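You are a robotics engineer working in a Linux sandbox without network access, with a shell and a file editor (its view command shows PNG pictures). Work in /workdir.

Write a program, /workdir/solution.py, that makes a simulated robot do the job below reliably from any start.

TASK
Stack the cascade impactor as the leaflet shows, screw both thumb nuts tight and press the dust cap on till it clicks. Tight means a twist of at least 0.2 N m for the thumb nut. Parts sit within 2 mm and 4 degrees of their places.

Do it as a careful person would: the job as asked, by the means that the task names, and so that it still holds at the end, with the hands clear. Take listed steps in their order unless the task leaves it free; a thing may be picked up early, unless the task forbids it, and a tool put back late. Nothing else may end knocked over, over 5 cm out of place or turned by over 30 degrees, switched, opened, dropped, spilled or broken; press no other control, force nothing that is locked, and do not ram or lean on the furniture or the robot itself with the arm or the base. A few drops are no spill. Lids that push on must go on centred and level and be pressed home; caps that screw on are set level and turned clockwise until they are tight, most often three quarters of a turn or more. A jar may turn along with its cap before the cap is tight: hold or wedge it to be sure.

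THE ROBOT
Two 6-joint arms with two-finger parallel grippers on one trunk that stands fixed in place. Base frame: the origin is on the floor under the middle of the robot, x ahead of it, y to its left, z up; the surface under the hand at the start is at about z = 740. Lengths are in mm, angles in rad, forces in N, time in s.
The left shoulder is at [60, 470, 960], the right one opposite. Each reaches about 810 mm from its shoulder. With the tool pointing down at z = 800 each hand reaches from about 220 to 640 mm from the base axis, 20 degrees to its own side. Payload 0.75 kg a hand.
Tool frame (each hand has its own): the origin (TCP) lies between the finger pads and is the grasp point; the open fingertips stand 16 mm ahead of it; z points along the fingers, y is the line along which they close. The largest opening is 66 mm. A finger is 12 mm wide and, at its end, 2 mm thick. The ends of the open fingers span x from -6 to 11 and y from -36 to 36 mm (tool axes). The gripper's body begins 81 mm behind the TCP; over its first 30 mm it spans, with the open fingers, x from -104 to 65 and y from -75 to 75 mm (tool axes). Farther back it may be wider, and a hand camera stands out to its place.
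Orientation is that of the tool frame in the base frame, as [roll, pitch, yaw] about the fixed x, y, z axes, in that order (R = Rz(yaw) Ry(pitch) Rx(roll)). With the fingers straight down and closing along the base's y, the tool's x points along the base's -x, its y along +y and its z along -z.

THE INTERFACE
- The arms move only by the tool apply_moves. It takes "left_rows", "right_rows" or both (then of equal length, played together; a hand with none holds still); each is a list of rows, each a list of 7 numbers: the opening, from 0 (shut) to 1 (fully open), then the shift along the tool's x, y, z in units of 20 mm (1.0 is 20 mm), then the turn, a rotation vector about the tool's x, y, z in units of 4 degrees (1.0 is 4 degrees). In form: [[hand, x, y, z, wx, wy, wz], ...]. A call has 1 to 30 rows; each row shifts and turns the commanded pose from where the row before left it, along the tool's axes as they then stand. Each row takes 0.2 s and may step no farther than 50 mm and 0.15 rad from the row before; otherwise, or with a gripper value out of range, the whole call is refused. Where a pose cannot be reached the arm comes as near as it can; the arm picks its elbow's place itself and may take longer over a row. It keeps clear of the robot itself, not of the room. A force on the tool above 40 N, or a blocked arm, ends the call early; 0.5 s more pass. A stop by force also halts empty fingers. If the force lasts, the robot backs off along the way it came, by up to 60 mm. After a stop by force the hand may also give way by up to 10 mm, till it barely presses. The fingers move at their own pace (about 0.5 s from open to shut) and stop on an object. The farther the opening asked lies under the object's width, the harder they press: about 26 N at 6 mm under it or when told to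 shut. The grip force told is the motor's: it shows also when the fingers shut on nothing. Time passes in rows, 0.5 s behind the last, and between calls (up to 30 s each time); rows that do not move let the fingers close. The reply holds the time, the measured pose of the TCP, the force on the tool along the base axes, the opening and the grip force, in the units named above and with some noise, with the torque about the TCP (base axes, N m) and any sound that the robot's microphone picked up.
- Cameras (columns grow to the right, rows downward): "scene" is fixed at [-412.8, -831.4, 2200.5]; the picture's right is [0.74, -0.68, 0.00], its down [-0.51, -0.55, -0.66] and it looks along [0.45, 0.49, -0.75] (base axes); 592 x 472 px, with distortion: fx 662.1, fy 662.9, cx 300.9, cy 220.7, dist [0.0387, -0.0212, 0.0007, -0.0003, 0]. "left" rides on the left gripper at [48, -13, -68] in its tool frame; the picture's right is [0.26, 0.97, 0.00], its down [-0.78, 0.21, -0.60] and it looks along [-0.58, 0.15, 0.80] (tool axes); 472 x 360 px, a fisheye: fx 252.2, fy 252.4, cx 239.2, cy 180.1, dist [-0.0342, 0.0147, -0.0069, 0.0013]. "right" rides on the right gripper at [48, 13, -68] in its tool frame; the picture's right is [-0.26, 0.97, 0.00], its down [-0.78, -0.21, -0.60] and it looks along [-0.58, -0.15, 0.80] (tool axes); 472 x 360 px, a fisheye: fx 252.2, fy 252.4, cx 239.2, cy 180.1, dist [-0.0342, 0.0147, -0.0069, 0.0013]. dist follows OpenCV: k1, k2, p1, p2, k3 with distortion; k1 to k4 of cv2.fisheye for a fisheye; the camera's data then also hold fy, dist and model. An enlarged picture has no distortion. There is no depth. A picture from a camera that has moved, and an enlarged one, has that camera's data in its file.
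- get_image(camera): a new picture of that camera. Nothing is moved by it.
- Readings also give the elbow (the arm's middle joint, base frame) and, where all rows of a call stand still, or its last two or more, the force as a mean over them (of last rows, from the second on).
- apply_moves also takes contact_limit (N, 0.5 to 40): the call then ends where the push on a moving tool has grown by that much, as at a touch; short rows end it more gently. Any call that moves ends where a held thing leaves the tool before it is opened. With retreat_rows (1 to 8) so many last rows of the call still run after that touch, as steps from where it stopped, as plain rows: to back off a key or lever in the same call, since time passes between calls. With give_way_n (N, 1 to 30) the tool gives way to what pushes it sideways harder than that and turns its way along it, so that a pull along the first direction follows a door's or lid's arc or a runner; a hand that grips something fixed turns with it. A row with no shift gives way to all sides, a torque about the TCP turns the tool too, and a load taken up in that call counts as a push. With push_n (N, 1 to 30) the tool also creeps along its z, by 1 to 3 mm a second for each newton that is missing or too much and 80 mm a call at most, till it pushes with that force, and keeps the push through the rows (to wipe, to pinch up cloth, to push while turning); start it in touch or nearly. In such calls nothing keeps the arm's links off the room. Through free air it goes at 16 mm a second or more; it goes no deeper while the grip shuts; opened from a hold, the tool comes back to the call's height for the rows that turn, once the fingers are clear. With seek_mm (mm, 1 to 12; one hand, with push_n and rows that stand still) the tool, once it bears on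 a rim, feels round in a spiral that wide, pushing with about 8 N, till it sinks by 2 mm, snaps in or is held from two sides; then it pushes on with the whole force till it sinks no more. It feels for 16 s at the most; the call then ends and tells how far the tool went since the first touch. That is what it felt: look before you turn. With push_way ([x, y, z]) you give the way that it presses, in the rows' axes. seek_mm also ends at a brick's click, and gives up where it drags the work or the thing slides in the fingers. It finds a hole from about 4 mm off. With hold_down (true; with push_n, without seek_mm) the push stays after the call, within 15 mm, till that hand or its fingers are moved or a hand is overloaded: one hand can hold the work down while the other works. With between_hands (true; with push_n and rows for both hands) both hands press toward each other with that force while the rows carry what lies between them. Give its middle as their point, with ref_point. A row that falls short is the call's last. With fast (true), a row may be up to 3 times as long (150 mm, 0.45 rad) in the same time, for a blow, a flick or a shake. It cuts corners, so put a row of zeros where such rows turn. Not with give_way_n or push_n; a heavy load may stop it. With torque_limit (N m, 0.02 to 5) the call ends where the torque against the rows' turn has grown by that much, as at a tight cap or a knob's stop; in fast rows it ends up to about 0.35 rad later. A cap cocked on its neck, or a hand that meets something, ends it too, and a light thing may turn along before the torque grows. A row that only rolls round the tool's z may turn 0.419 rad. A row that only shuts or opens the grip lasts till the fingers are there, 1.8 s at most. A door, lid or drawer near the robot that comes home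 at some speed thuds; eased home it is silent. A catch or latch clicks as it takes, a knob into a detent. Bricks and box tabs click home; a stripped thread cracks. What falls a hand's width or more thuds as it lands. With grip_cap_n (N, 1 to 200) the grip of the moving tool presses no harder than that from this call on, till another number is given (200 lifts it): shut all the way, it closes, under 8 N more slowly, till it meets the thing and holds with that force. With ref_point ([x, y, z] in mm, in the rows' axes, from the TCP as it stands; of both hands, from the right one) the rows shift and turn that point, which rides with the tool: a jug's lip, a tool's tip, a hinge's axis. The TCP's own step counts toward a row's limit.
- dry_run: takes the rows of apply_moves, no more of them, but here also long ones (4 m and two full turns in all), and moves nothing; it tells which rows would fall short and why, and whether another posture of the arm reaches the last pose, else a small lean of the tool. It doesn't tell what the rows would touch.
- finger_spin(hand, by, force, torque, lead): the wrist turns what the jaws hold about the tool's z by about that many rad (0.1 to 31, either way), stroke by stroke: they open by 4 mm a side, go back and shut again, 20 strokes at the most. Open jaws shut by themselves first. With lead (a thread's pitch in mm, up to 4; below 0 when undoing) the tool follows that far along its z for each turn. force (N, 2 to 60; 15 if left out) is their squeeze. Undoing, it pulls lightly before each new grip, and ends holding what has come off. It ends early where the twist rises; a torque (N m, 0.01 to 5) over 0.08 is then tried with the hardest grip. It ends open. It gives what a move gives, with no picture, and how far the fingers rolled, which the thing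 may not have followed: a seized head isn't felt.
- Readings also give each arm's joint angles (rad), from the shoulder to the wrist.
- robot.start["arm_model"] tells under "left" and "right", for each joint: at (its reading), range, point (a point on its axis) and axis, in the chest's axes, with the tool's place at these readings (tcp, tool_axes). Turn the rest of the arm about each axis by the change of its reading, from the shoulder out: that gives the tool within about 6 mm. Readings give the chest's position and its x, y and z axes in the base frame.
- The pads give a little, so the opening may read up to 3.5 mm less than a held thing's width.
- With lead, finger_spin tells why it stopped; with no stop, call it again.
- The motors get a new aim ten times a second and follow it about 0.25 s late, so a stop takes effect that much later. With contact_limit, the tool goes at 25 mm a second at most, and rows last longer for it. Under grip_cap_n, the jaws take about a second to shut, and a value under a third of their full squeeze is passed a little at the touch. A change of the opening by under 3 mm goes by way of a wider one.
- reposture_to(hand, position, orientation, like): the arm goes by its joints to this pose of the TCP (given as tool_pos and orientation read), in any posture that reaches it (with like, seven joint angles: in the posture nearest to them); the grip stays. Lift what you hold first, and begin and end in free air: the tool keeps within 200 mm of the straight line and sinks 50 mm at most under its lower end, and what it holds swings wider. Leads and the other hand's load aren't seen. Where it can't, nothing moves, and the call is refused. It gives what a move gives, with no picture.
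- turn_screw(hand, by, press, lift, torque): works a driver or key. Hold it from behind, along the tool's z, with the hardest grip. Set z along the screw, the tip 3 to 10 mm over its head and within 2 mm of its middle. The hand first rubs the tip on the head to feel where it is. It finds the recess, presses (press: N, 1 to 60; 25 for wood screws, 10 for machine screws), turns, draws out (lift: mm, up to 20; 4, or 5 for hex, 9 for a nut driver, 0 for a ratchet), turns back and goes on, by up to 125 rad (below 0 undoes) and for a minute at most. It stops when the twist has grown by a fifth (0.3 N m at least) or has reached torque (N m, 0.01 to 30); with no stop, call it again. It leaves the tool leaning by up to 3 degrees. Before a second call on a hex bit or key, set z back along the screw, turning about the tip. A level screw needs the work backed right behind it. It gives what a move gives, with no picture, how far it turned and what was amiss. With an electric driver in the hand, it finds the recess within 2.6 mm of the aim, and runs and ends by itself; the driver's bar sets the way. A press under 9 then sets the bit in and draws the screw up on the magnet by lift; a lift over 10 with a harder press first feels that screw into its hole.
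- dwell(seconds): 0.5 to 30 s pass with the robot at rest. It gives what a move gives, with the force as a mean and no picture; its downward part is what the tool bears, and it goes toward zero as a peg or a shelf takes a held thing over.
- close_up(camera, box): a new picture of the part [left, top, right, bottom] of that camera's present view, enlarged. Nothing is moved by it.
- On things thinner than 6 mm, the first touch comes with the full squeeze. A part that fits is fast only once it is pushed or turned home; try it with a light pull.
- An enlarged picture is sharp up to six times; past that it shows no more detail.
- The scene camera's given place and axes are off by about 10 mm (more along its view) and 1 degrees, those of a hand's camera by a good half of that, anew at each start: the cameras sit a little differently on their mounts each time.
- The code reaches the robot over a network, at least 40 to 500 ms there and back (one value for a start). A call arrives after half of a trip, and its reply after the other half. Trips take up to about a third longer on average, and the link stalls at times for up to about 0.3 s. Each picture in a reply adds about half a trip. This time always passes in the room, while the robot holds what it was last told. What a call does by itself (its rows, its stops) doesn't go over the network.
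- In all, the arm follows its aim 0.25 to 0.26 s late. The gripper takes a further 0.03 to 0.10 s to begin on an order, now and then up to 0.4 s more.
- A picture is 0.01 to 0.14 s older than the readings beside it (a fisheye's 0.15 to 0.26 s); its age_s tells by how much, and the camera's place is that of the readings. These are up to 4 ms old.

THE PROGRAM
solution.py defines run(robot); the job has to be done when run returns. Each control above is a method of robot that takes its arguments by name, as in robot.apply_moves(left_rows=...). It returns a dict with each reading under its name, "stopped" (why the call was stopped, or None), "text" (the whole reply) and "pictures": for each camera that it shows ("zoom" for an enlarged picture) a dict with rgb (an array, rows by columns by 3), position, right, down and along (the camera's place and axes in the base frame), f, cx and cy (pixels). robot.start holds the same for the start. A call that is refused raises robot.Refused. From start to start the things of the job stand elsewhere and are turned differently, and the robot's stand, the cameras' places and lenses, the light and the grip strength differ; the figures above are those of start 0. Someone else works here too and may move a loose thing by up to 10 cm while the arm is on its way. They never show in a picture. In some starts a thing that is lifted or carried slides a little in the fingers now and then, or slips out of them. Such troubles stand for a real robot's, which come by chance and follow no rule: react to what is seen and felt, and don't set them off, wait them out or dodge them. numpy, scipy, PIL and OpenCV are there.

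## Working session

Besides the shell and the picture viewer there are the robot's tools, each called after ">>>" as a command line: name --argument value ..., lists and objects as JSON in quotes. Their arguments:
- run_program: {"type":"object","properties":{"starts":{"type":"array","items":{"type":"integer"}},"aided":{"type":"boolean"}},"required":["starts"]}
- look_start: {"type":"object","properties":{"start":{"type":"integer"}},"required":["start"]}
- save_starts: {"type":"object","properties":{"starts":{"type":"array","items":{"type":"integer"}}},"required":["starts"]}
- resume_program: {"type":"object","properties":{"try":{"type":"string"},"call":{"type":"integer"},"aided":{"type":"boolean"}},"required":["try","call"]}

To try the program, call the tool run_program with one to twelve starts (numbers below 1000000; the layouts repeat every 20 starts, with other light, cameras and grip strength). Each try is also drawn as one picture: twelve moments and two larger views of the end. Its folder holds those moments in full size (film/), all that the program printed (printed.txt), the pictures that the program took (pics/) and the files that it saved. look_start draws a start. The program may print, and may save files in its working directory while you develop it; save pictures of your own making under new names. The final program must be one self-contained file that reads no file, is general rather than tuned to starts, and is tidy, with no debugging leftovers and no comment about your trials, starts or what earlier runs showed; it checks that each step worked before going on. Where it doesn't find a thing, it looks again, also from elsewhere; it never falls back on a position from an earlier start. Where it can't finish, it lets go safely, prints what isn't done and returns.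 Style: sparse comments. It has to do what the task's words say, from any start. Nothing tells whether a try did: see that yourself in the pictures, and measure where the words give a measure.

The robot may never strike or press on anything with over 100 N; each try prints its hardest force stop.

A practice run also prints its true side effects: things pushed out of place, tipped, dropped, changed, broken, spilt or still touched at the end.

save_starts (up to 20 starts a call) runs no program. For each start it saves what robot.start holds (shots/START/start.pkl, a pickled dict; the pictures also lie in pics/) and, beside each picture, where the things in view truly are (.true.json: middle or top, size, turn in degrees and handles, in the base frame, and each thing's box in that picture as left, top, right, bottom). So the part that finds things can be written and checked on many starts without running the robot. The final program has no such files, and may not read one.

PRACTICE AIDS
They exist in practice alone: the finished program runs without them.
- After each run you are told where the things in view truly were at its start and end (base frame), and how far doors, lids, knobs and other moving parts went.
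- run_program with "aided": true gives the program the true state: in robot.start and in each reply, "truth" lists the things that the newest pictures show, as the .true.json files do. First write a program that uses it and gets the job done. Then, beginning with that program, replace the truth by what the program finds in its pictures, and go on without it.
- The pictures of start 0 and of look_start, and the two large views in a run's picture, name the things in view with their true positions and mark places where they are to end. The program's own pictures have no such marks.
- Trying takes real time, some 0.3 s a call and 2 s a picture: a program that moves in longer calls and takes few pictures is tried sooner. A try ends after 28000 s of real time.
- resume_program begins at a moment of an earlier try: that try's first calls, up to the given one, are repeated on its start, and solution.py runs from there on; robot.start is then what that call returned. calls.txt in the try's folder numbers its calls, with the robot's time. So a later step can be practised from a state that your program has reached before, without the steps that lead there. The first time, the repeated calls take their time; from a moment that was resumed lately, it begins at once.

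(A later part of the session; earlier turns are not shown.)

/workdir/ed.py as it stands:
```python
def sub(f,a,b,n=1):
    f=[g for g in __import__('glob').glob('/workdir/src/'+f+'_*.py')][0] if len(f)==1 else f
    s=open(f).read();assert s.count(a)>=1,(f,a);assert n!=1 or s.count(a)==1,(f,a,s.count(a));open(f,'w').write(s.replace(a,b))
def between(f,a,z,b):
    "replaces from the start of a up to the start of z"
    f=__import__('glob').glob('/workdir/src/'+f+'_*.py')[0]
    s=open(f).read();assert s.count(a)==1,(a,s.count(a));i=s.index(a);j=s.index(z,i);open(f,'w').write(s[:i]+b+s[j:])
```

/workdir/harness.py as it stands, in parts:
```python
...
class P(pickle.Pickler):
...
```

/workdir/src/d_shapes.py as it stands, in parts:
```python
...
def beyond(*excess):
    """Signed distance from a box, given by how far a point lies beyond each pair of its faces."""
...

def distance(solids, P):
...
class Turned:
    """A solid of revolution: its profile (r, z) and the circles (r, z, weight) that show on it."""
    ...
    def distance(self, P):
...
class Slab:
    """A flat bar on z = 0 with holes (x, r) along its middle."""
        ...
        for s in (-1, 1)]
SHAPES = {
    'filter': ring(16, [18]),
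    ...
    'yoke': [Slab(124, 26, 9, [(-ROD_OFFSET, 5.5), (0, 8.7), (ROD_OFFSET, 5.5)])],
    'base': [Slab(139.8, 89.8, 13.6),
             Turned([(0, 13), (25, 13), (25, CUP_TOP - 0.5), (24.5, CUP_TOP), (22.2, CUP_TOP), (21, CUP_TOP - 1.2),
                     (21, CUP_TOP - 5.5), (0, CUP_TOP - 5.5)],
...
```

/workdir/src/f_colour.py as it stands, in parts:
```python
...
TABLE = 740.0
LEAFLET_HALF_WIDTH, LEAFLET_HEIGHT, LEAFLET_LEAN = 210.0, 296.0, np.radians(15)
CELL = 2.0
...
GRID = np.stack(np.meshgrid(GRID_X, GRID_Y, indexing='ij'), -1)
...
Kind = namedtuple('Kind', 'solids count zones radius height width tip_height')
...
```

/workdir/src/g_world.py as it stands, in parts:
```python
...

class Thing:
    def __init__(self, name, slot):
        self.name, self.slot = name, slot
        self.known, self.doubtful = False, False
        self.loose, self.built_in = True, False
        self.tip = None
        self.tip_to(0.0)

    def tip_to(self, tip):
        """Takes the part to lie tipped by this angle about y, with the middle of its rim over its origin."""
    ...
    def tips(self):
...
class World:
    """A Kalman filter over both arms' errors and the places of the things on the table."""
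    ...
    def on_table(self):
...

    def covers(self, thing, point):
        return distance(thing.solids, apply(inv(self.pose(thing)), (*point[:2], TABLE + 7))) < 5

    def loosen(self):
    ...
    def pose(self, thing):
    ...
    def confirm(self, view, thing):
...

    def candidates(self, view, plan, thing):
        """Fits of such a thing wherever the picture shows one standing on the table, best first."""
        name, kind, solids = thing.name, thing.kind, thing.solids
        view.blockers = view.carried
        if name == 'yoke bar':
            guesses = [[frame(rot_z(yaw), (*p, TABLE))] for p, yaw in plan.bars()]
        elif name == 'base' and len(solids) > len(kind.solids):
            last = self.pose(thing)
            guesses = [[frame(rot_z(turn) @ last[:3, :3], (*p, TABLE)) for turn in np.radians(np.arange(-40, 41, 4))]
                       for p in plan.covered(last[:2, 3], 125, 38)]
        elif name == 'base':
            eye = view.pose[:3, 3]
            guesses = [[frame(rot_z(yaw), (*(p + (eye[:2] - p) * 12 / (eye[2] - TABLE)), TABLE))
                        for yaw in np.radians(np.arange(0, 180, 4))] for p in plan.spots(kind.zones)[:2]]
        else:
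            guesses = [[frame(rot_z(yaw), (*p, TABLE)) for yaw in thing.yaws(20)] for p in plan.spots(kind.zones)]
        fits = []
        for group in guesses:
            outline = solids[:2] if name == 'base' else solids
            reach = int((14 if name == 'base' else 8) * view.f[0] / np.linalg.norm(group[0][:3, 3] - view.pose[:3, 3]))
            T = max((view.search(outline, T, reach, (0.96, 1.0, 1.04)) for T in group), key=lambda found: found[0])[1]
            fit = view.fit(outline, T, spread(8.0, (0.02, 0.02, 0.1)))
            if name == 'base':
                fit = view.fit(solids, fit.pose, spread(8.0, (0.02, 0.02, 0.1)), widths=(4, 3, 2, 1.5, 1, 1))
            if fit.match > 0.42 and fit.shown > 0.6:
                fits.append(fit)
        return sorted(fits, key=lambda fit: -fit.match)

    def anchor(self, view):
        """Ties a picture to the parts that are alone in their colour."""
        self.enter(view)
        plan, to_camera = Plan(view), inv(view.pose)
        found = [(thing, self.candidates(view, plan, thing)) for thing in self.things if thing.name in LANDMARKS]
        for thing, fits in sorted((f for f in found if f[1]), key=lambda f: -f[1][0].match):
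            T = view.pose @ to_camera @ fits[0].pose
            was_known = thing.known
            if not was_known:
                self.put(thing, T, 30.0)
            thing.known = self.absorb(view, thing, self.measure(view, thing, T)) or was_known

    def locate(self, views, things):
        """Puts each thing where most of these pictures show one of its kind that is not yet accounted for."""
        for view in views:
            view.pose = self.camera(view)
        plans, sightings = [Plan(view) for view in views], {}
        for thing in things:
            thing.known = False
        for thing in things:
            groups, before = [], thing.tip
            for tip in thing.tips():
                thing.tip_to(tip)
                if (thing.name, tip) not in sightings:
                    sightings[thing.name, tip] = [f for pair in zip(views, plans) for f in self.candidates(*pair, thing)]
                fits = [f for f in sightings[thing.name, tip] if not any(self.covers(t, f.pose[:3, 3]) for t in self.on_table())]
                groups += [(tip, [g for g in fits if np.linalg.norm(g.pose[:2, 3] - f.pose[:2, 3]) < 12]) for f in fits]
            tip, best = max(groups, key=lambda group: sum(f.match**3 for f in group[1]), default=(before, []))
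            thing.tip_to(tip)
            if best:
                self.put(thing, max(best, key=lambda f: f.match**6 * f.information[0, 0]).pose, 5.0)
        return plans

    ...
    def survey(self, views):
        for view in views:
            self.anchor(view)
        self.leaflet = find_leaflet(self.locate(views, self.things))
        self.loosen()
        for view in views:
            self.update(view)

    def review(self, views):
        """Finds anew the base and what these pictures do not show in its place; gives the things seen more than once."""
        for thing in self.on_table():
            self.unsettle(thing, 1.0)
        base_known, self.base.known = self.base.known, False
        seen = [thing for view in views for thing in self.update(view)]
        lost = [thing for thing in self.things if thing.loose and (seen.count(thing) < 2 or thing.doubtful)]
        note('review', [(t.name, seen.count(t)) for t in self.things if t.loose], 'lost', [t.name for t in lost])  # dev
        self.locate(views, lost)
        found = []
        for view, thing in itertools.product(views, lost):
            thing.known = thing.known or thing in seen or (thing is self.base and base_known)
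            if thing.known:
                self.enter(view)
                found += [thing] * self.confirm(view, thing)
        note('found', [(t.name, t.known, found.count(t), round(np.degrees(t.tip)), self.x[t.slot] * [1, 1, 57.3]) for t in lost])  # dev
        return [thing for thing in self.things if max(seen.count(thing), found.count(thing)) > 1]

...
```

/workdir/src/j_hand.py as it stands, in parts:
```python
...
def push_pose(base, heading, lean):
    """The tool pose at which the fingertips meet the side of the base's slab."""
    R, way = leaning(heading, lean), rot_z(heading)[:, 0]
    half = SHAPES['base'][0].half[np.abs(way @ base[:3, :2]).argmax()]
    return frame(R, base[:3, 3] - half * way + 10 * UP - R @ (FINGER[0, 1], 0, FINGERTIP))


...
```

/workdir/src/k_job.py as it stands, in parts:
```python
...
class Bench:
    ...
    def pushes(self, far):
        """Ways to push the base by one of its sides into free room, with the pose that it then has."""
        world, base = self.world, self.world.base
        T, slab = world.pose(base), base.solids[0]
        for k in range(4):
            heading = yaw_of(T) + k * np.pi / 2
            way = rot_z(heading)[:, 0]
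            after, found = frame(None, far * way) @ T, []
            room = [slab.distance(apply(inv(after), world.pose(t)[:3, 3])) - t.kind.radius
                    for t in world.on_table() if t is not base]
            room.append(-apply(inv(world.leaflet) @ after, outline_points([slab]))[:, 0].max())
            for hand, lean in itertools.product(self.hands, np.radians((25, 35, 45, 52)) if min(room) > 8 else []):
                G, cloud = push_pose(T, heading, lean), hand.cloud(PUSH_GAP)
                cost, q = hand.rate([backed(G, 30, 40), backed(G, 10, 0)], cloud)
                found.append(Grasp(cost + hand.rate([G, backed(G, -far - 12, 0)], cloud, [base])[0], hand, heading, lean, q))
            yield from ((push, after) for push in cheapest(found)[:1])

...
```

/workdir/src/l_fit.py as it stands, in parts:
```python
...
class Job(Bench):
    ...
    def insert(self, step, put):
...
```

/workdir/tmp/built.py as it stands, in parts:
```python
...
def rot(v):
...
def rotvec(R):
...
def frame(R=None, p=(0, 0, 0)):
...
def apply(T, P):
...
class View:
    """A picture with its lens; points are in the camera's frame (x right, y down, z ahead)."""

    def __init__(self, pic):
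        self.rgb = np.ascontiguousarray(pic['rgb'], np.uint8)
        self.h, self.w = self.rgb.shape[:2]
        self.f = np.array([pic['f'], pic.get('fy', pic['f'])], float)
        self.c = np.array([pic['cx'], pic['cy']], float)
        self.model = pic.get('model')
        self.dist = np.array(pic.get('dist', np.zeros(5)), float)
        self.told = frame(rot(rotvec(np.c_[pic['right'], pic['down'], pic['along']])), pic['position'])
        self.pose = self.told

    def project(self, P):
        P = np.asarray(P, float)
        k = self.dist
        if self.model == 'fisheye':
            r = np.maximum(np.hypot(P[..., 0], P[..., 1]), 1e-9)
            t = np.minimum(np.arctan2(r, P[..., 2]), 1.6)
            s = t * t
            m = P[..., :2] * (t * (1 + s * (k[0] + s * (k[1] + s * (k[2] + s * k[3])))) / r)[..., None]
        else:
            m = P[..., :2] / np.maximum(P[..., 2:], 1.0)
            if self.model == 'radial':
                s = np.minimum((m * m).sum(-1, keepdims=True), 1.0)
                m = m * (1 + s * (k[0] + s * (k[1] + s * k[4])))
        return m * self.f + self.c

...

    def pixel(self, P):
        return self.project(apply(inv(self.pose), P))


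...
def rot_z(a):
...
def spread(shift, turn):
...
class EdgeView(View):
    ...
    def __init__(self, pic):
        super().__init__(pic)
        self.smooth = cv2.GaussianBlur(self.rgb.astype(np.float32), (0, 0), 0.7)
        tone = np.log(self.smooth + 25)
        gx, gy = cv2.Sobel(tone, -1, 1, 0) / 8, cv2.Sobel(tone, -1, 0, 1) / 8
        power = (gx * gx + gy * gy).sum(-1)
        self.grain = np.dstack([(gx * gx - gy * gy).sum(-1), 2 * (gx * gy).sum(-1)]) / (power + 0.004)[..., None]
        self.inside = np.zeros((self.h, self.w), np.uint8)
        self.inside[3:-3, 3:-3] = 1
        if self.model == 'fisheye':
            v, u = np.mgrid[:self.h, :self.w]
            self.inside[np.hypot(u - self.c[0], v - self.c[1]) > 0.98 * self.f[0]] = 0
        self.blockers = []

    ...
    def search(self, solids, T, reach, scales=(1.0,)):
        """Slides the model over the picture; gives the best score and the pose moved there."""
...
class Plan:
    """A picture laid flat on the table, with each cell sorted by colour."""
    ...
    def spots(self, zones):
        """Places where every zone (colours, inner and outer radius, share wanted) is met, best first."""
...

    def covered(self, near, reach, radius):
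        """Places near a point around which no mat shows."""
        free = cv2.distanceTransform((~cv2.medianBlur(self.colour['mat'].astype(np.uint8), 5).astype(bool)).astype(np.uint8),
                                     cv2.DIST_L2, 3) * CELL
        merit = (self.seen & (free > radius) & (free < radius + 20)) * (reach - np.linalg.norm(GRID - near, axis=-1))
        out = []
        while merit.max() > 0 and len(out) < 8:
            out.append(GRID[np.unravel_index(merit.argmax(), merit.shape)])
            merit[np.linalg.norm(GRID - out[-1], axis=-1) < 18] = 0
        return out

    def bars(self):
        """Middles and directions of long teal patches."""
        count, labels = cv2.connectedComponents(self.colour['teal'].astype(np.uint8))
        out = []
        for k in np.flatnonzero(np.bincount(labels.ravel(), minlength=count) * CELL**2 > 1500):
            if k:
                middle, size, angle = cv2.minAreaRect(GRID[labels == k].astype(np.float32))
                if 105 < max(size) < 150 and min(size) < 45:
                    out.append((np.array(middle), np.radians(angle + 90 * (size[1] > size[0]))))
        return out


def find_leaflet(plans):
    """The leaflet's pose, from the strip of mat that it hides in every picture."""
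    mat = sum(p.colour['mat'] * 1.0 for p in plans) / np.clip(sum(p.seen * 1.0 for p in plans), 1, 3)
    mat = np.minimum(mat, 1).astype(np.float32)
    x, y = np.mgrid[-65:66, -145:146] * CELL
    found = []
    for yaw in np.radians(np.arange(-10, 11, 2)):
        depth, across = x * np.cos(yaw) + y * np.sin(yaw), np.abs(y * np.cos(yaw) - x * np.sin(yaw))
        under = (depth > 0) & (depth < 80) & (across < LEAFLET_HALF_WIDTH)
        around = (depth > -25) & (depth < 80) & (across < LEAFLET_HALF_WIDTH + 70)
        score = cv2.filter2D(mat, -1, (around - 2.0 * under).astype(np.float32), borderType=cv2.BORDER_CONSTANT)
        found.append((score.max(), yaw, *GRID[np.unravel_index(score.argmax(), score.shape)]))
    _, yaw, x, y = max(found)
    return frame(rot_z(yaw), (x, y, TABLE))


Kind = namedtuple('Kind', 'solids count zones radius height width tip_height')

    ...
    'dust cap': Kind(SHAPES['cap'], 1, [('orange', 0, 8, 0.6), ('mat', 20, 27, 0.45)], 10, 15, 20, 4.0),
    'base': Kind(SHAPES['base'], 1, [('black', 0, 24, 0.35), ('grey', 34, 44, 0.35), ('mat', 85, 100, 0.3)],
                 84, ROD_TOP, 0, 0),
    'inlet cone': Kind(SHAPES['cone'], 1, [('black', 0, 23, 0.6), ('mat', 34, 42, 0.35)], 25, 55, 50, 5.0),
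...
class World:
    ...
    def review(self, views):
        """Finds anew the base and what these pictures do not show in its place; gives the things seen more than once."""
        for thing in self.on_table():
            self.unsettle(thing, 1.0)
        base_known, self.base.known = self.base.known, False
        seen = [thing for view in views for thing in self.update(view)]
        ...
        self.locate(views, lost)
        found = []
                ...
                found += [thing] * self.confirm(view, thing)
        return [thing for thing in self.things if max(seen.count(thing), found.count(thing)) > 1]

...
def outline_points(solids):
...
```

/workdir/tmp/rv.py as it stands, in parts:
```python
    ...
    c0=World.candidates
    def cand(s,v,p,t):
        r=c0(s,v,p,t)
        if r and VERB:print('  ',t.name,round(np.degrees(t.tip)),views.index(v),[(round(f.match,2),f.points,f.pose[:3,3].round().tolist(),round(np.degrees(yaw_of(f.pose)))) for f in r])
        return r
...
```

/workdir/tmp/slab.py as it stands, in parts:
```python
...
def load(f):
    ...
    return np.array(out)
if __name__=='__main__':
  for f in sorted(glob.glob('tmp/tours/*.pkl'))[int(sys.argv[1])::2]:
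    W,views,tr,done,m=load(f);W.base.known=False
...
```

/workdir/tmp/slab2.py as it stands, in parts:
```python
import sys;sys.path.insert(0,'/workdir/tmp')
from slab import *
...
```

```bash
cd /workdir && export OMP_NUM_THREADS=1 && python - <<'E'
from ed import *
between('f','    def covered(self','    def bars(self','')
between('f','def find_leaflet(plans):',"Kind = namedtuple",'''def bare_patches(plans, template, yaws):
    """Poses at which a template fits the parts of the mat that all pictures show hidden, best first."""
    mat = sum(p.colour['mat'] * 1.0 for p in plans) / np.clip(sum(p.seen * 1.0 for p in plans), 1, 3)
    mat = np.minimum(mat, 1).astype(np.float32)
    x, y = np.mgrid[-65:66, -145:146] * CELL
    kernels = [template(x * np.cos(yaw) + y * np.sin(yaw), y * np.cos(yaw) - x * np.sin(yaw)) for yaw in yaws]
    scores = np.array([cv2.filter2D(mat, -1, k.astype(np.float32), borderType=cv2.BORDER_CONSTANT) for k in kernels])
    while True:
        k, i, j = np.unravel_index(scores.argmax(), scores.shape)
        yield frame(rot_z(yaws[k]), (*GRID[i, j], TABLE))
        scores[:, np.linalg.norm(GRID - GRID[i, j], axis=-1) < 60] = -np.inf


def leaflet_template(x, y):
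    under = (x > 0) & (x < 80) & (np.abs(y) < LEAFLET_HALF_WIDTH)
    around = (x > -25) & (x < 80) & (np.abs(y) < LEAFLET_HALF_WIDTH + 70)
    return around - 2.0 * under


def slab_template(x, y):
    outside = beyond(np.abs(x) - SLAB.half[0], np.abs(y) - SLAB.half[1])
    return (outside < 14) - 1.7 * (outside < 0)


''')
sub('f',"""    'base': Kind(SHAPES['base'], 1, [('black', 0, 24, 0.35), ('grey', 34, 44, 0.35), ('mat', 85, 100, 0.3)],
                 84, ROD_TOP, 0, 0),""","""    'base': Kind(SHAPES['base'], 1, None, 84, ROD_TOP, 0, 0),""")
sub('d',"""    'base': [Slab(139.8, 89.8, 13.6),
             Turned(""","""    'base': [SLAB,
             Turned(""")
sub('d',"SHAPES = {","SLAB = Slab(139.8, 89.8, 13.6)\nSHAPES = {")
sub('j',"SHAPES['base'][0].half","SLAB.half")
sub('k',"T, slab = world.pose(base), base.solids[0]","T = world.pose(base)")
sub('k',"[slab.distance","[SLAB.distance")
sub('k',"outline_points([slab])","outline_points([SLAB])")
between('g','    def candidates(self','    def anchor(self','''    def candidates(self, view, plan, thing, slabs=()):
        """Fits of such a thing wherever the picture shows one standing on the table, best first."""
        view.blockers, is_base, fits = view.carried, thing is self.base, []
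        if is_base:
            guesses = [[T @ frame(rot_z(turn)) for turn in (-0.04, 0, 0.04)] for T in slabs]
        elif thing.name == 'yoke bar':
            guesses = [[frame(rot_z(yaw), (*p, TABLE))] for p, yaw in plan.bars()]
        else:
            guesses = [[frame(rot_z(yaw), (*p, TABLE)) for yaw in thing.yaws(20)] for p in plan.spots(thing.kind.zones)]
        for group in guesses:
            outline = thing.solids[:2]
            reach = int(8 * view.f[0] / np.linalg.norm(group[0][:3, 3] - view.pose[:3, 3]))
            T = max((view.search(outline, T, reach, (0.96, 1.0, 1.04)) for T in group), key=lambda found: found[0])[1]
            fit = view.fit(outline, T, spread(8.0, (0.02, 0.02, 0.1)))
            if is_base:
                fit = view.fit(thing.solids, fit.pose, spread(8.0, (0.02, 0.02, 0.1)), widths=(4, 3, 2, 1.5, 1, 1))
            if fit.match > 0.42 and fit.shown > 0.6:
                fits.append(fit)
        return sorted(fits, key=lambda fit: -fit.match)

''')
between('g','        plans, sightings = [Plan(view) for view in views], {}','            tip, best = max(groups','''        plans, sightings = [Plan(view) for view in views], {}
        yaws = self.x[self.base.slot][2] + np.radians(np.arange(-90, 90, 3))
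        slabs = list(itertools.islice(bare_patches(plans, slab_template, yaws), 3))
        for thing in things:
            thing.known = False
        for thing in things:
            groups, before = [], thing.tip
            for tip in thing.tips():
                thing.tip_to(tip)
                if (thing.name, tip) not in sightings:
                    sightings[thing.name, tip] = [grounded(fit, view) for view, plan in zip(views, plans)
                                                  for fit in self.candidates(view, plan, thing, slabs)]
                fits = [f for f in sightings[thing.name, tip] if self.has_room(thing, f.pose)]
                groups += [(tip, [g for g in fits if np.linalg.norm(g.pose[:2, 3] - f.pose[:2, 3]) < 12]) for f in fits]
''')
sub('g','''    def covers(self, thing, point):
        return distance(thing.solids, apply(inv(self.pose(thing)), (*point[:2], TABLE + 7))) < 5
''','''    def has_room(self, thing, T):
        return all(distance(other.solids, apply(inv(self.pose(other)), T[:3, 3] + 7 * UP)) > 5
                   for other in self.on_table() if other is not thing)
''')
sub('g','''class Thing:''','''def grounded(fit, view):
    """A fit slid along its line of sight onto the table."""
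    eye, point = view.pose[:3, 3], fit.pose[:3, 3]
    return fit._replace(pose=frame(fit.pose[:3, :3], eye + (point - eye) * (TABLE - eye[2]) / (point[2] - eye[2])))


class Thing:''')
sub('g',"        self.leaflet = find_leaflet(self.locate(views, self.things))\n","""        plans = self.locate(views, self.things)
        self.leaflet = next(bare_patches(plans, leaflet_template, np.radians(np.arange(-10, 11, 2))))
""")
sub('g',"found += [thing] * self.confirm(view, thing)","found += [thing] * (self.confirm(view, thing) and self.has_room(thing, self.pose(thing)))")
E
cat > tmp/rv2.py <<'E'
import sys;sys.path.insert(0,'/workdir/tmp')
from slab import *
import g_world;N=[];g_world.note=lambda *a,**k:N.append(a)
def report(W,tr,things):
    o=[]
    for t in things:
        if not t.known:o.append(t.name[:5]+' UNKNOWN');continue
        c=[u for u in tr if u['name'].split()[-1]==t.name.split()[-1]];u=min(c,key=lambda u:np.linalg.norm(W.x[t.slot][:2]-u['centre'][:2]))
        o.append(f"{t.name[:5]} {np.linalg.norm(W.x[t.slot][:2]-u['centre'][:2]):.0f}"+(f"/{(np.degrees(W.x[t.slot][2])-u['yaw']+90)%180-90:.1f}" if t is W.base else f"/t{np.degrees(t.tip):.0f}"*bool(t.tip)))
    return o
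if __name__=='__main__':
  for f in sorted(glob.glob('tmp/tours/*.pkl'))[int(sys.argv[1])::2]:
    W,views,tr,done,m=load(f);t0=time.time();cnt=[]
    if f.endswith('_0.pkl'):
        mo=W.mount;W=World();W.mount=mo
    c0=World.candidates
    def cand(s,v,p,t,*a):
        r=c0(s,v,p,t,*a);cnt.extend([round(float(x.match),2) for x in r]*(t is s.base));return r
    W.candidates=cand.__get__(W)
    if f.endswith('_0.pkl'):W.survey(views);o=[x.split()[-1] for x in report(W,tr,W.things)]
    else:
        r=W.review(views);o=report(W,tr,[t for t in W.things if t.loose and (t.doubtful or t is W.base)]),[(x[0][:5],x[2]) for x in N[-1][1]],m
    print(f[10:-4],done,o,cnt,round(time.time()-t0),flush=True)
E
python tmp/rv2.py 0 & python tmp/rv2.py 1; wait
```

```text
024_start10_0 0 ['6', '7', '5', '5', '4', '4', '7', '6/0.3', '6', '5', '6', '6', '6', '5', '5'] [0.61, 0.76, 0.62, 0.61, 0.64, 0.7, 0.72, 0.7, 0.82, 0.83] 12
024_start10_283 9 (['base 5/-0.0', 'inlet 4'], [('base', 12), ('inlet', 10)], False) [0.77, 0.67, 0.67, 0.68, 0.75, 0.71, 0.74, 0.76, 0.83, 0.84] 21
024_start11_0 0 ['8', '3', '7', '8', '7', '4', '7', '5/0.7', '6', '7', '5', '4', '3', '8', '9'] [0.63, 0.64, 0.66, 0.63, 0.77, 0.75, 0.74, 0.8, 0.76] 11
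024_start11_362 11 (['base 6/0.2', 'thumb 4'], [('dust ', 3), ('base', 11), ('thumb', 6)], False) [0.68, 0.67, 0.7, 0.65, 0.61, 0.77, 0.78, 0.61] 18
024_start11_457 11 (['base 6/0.3', 'thumb 135/t90'], [('base', 10), ('thumb', 0)], True) [0.7, 0.68, 0.67, 0.64, 0.83, 0.69, 0.77, 0.72] 17
024_start11_493 11 (['base 8/0.3'], [('base', 12), ('thumb', 1)], False) [0.68, 0.69, 0.66, 0.62, 0.75, 0.65, 0.75, 0.69] 14
024_start11_528 11 (['base 8/0.1'], [('dust ', 3), ('base', 11), ('thumb', 1)], False) [0.66, 0.69, 0.69, 0.65, 0.58, 0.72, 0.73, 0.56] 15
024_start13_0 0 ['5', '5', '5', '5', '4', '3', '4', '5/-0.0', '5', '4', '4', '5', '5', '5', '5'] [0.68, 0.69, 0.75, 0.78, 0.8, 0.6, 0.7, 0.62, 0.7, 0.68] 12
024_start13_292 11 (['base 5/-0.2'], [('base', 12), ('thumb', 9)], False) [0.77, 0.71, 0.77, 0.74, 0.7, 0.69, 0.74, 0.69] 15
024_start13_533 12 (['base 4/0.1'], [('base', 11), ('thumb', 6)], False) [0.75, 0.8, 0.66, 0.71, 0.66, 0.71, 0.7] 14
024_start13_588 12 (['base 4/0.1'], [('base', 12)], False) [0.72, 0.73, 0.63, 0.72, 0.59, 0.67, 0.65, 0.69, 0.68] 16
024_start13_619 12 (['base 4/0.0'], [('base', 12)], False) [0.53, 0.74, 0.49, 0.74, 0.74, 0.65, 0.71, 0.67] 16
024_start14_0 0 ['9', '6', '6', '11', '8', '6', '7', '6/0.6', '6', '4', '4', '8', '5', '6', '7'] [0.68, 0.72, 0.74, 0.72, 0.8, 0.71, 0.76, 0.77, 0.79, 0.72] 12
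024_start14_31 0 (['base 6/0.6'], [('filte', 6), ('base', 12)], False) [0.76, 0.69, 0.77, 0.74, 0.78, 0.77, 0.74, 0.77, 0.75, 0.76] 6
024_start14_601 11 (['base 7/0.5', 'thumb 79/t46'], [('base', 10), ('thumb', 0)], True) [0.75, 0.66, 0.75, 0.67, 0.76, 0.78, 0.76] 17
024_start14_638 11 (['base 8/0.6', 'thumb 75/t90'], [('base', 12), ('thumb', 1)], True) [0.7, 0.71, 0.66, 0.72, 0.69, 0.76, 0.81, 0.72, 0.77, 0.73] 20
024_start15_0 0 ['4', '4', '4', '3', '3', '3', '3', '3/-0.3', '5', '3', '5', '4', '4', '3', '5'] [0.57, 0.66, 0.59, 0.65, 0.72, 0.73, 0.77, 0.74, 0.86] 12
024_start14_675 11 (['base 7/0.6', 'thumb 183/t90'], [('base', 11), ('thumb', 0)], True) [0.72, 0.7, 0.72, 0.6, 0.77, 0.69, 0.75, 0.72] 19
024_start18_0 0 ['2', '1', '4', '4', '1', '2', '2', '0/-0.1', '2', '3', '2', '3', '4', '2', '3'] [0.76, 0.81, 0.73, 0.82, 0.78, 0.81, 0.73, 0.81] 12
024_start16_0 0 ['4', '4', '5', '4', '4', '5', '4', '4/-0.3', '5', '4', '4', '5', '5', '3', '4'] [0.78, 0.7, 0.69, 0.73, 0.84, 0.44, 0.78, 0.78, 0.77, 0.78, 0.86] 12
024_start19_32 0 (['base 7/-1.2'], [('filte', 8), ('base', 12)], False) [0.74, 0.75, 0.77, 0.79, 0.7, 0.66, 0.73, 0.79] 6
024_start19_0 0 ['5', '9', '7', '6', '6', '5', '7', '6/-0.9', '8', '9', '7', '9', '4', '5', '4'] [0.72, 0.77, 0.73, 0.77, 0.77, 0.64, 0.7, 0.7, 0.73, 0.75] 12
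024_start19_844 13 (['base 4/-1.3'], [('base', 11)], False) [0.77, 0.73, 0.74, 0.73, 0.68, 0.74, 0.54, 0.7, 0.71] 16
024_start19_527 11 (['base 7/-0.6', 'thumb 260/t46'], [('base', 10), ('thumb', 1)], True) [0.7, 0.72, 0.7, 0.61, 0.65] 18
024_start3_0 0 ['5', '6', '5', '3', '4', '4', '5', '5/-0.7', '5', '5', '5', '6', '5', '4', '5'] [0.74, 0.76, 0.68, 0.66, 0.69, 0.75, 0.71, 0.72, 0.78, 0.84, 0.81] 12
024_start2_0 0 ['5', '5', '5', '4', '6', '3', '4', '4/-0.5', '6', '4', '3', '5', '6', '5', '5'] [0.73, 0.72, 0.81, 0.82, 0.75, 0.79, 0.75, 0.69, 0.72] 11
024_start5_0 0 ['3', '3', '3', '5', '3', '4', '5', '4/-0.1', '4', '4', '3', '4', '4', '3', '3'] [0.73, 0.77, 0.71, 0.82, 0.68, 0.76, 0.62, 0.77] 12
024_start3_767 12 (['base 6/-0.0', 'thumb 84/t46'], [('base', 12), ('thumb', 0)], True) [0.73, 0.7, 0.72, 0.69, 0.74, 0.72, 0.64, 0.76, 0.73] 19
024_start7_519 11 (['base 2/0.4', 'thumb 101/t46'], [('base', 11), ('thumb', 0)], True) [0.84, 0.79, 0.75, 0.78, 0.58, 0.78, 0.77, 0.73, 0.74] 17
024_start7_0 0 ['1', '4', '3', '1', '2', '4', '2', '3/0.7', '4', '2', '4', '4', '5', '2', '3'] [0.82, 0.77, 0.78, 0.79, 0.79, 0.68, 0.69, 0.64, 0.7] 12
024_start7_578 11 (['base 3/0.4', 'thumb 108/t46'], [('base', 10), ('thumb', 0)], True) [0.84, 0.78, 0.56, 0.78, 0.75, 0.73] 17
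```

```bash
cd /workdir && export OMP_NUM_THREADS=1 && python - <<'E'
from ed import *
sub('g',"found.count(thing)) > 1]","found.count(thing)) > 2]")
sub('g',"gives the things seen more than once.","gives the things seen often.")
sub('b',"""        self.f = np.array([pic['f'], pic.get('fy', pic['f'])], float)""","""        self.f = np.array([pic['f'], pic['fy']], float)""")
sub('b',"""        self.model = pic.get('model')
        self.dist = np.array(pic.get('dist', np.zeros(5)), float)
        self.told = frame(rot(rotvec(np.c_[pic['right'], pic['down'], pic['along']])), pic['position'])
        self.pose = self.told
""","""        self.dist = np.array(pic['dist'], float)
        self.pose = frame(np.c_[pic['right'], pic['down'], pic['along']], pic['position'])
""")
sub('b',"A picture with its lens;","A picture with its fisheye lens;")
between('b',"    def project(self, P):","    def pixel(",'''    def stretch(self, angle):
        k, s = self.dist, angle * angle
        return 1 + s * (k[0] + s * (k[1] + s * (k[2] + s * k[3])))

    def project(self, P):
        r = np.maximum(np.hypot(P[..., 0], P[..., 1]), 1e-9)
        angle = np.minimum(np.arctan2(r, P[..., 2]), 1.6)
        return P[..., :2] * (angle * self.stretch(angle) / r)[..., None] * self.f + self.c

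    def ray(self, uv):
        m = (uv - self.c) / self.f
        angle = r = max(np.linalg.norm(m), 1e-9)
        for _ in range(6):
            angle = r / self.stretch(angle)
        return np.r_[m / r * np.sin(angle), np.cos(angle)]

''')
sub('e',"""        if self.model == 'fisheye':
            v, u = np.mgrid[:self.h, :self.w]
            self.inside[np.hypot(u - self.c[0], v - self.c[1]) > 0.98 * self.f[0]] = 0
""","""        v, u = np.mgrid[:self.h, :self.w]
        self.inside[np.hypot(u - self.c[0], v - self.c[1]) > 0.98 * self.f[0]] = 0
""")
E
grep -n "told" src/*.py; python build.py; python tmp/rv.py 024_start14 675 2>&1 | tail -3 & python tmp/mock.py 13; wait
```

```text
src/h_arm.py:39:        told = frame(Rotation.from_euler('xyz', reply[side + '_orientation']).as_matrix(), reply[side + '_tool_pos'])
src/h_arm.py:41:        fine = inverse(side, told, coarse, -0.1)
unused: []
2070 lines; long: [779, 1558, 1963]
    for fit in self.candidates(view, plan, thing, slabs)]
               ~~~~~~~~~~~~~~~^^^^^^^^^^^^^^^^^^^^^^^^^^
TypeError: cand() takes 4 positional arguments but 5 were given
13 done 14 t 1380 pics 134 cpu 83 picks 15 sights 122 [ 0. -0.  0.]
```

```bash
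cd /workdir && export OMP_NUM_THREADS=1 && sed -i 's/def cand(s,v,p,t):/def cand(s,v,p,t,*a):/; s/r=c0(s,v,p,t)/r=c0(s,v,p,t,*a)/' tmp/rv.py && python tmp/rv.py 024_start14 675 2>&1 | tail -3; cp tmp/full.py solution.py; rm -rf src_025; cp -r src src_025
```

```text
found [('base', True, 11, 0, array([415.6,  37.8, 107.6])), ('thumb nut', True, 0, 90, array([437.4, 173.3, -18.8]))]
['dust cap', 'base', 'thumb nut'] 16.542787790298462
[('impactor base', [409.0, 37.0, 834.0], -73.0, 0), ('thumb nut', [241.0, -45.0, 747.0], 17.0, 0), ('dust cap', [424.0, -92.0, 748.0], -164.0, 0), ('leaflet', [583.0, -80.0, 888.0], -90.0, 0)]
```

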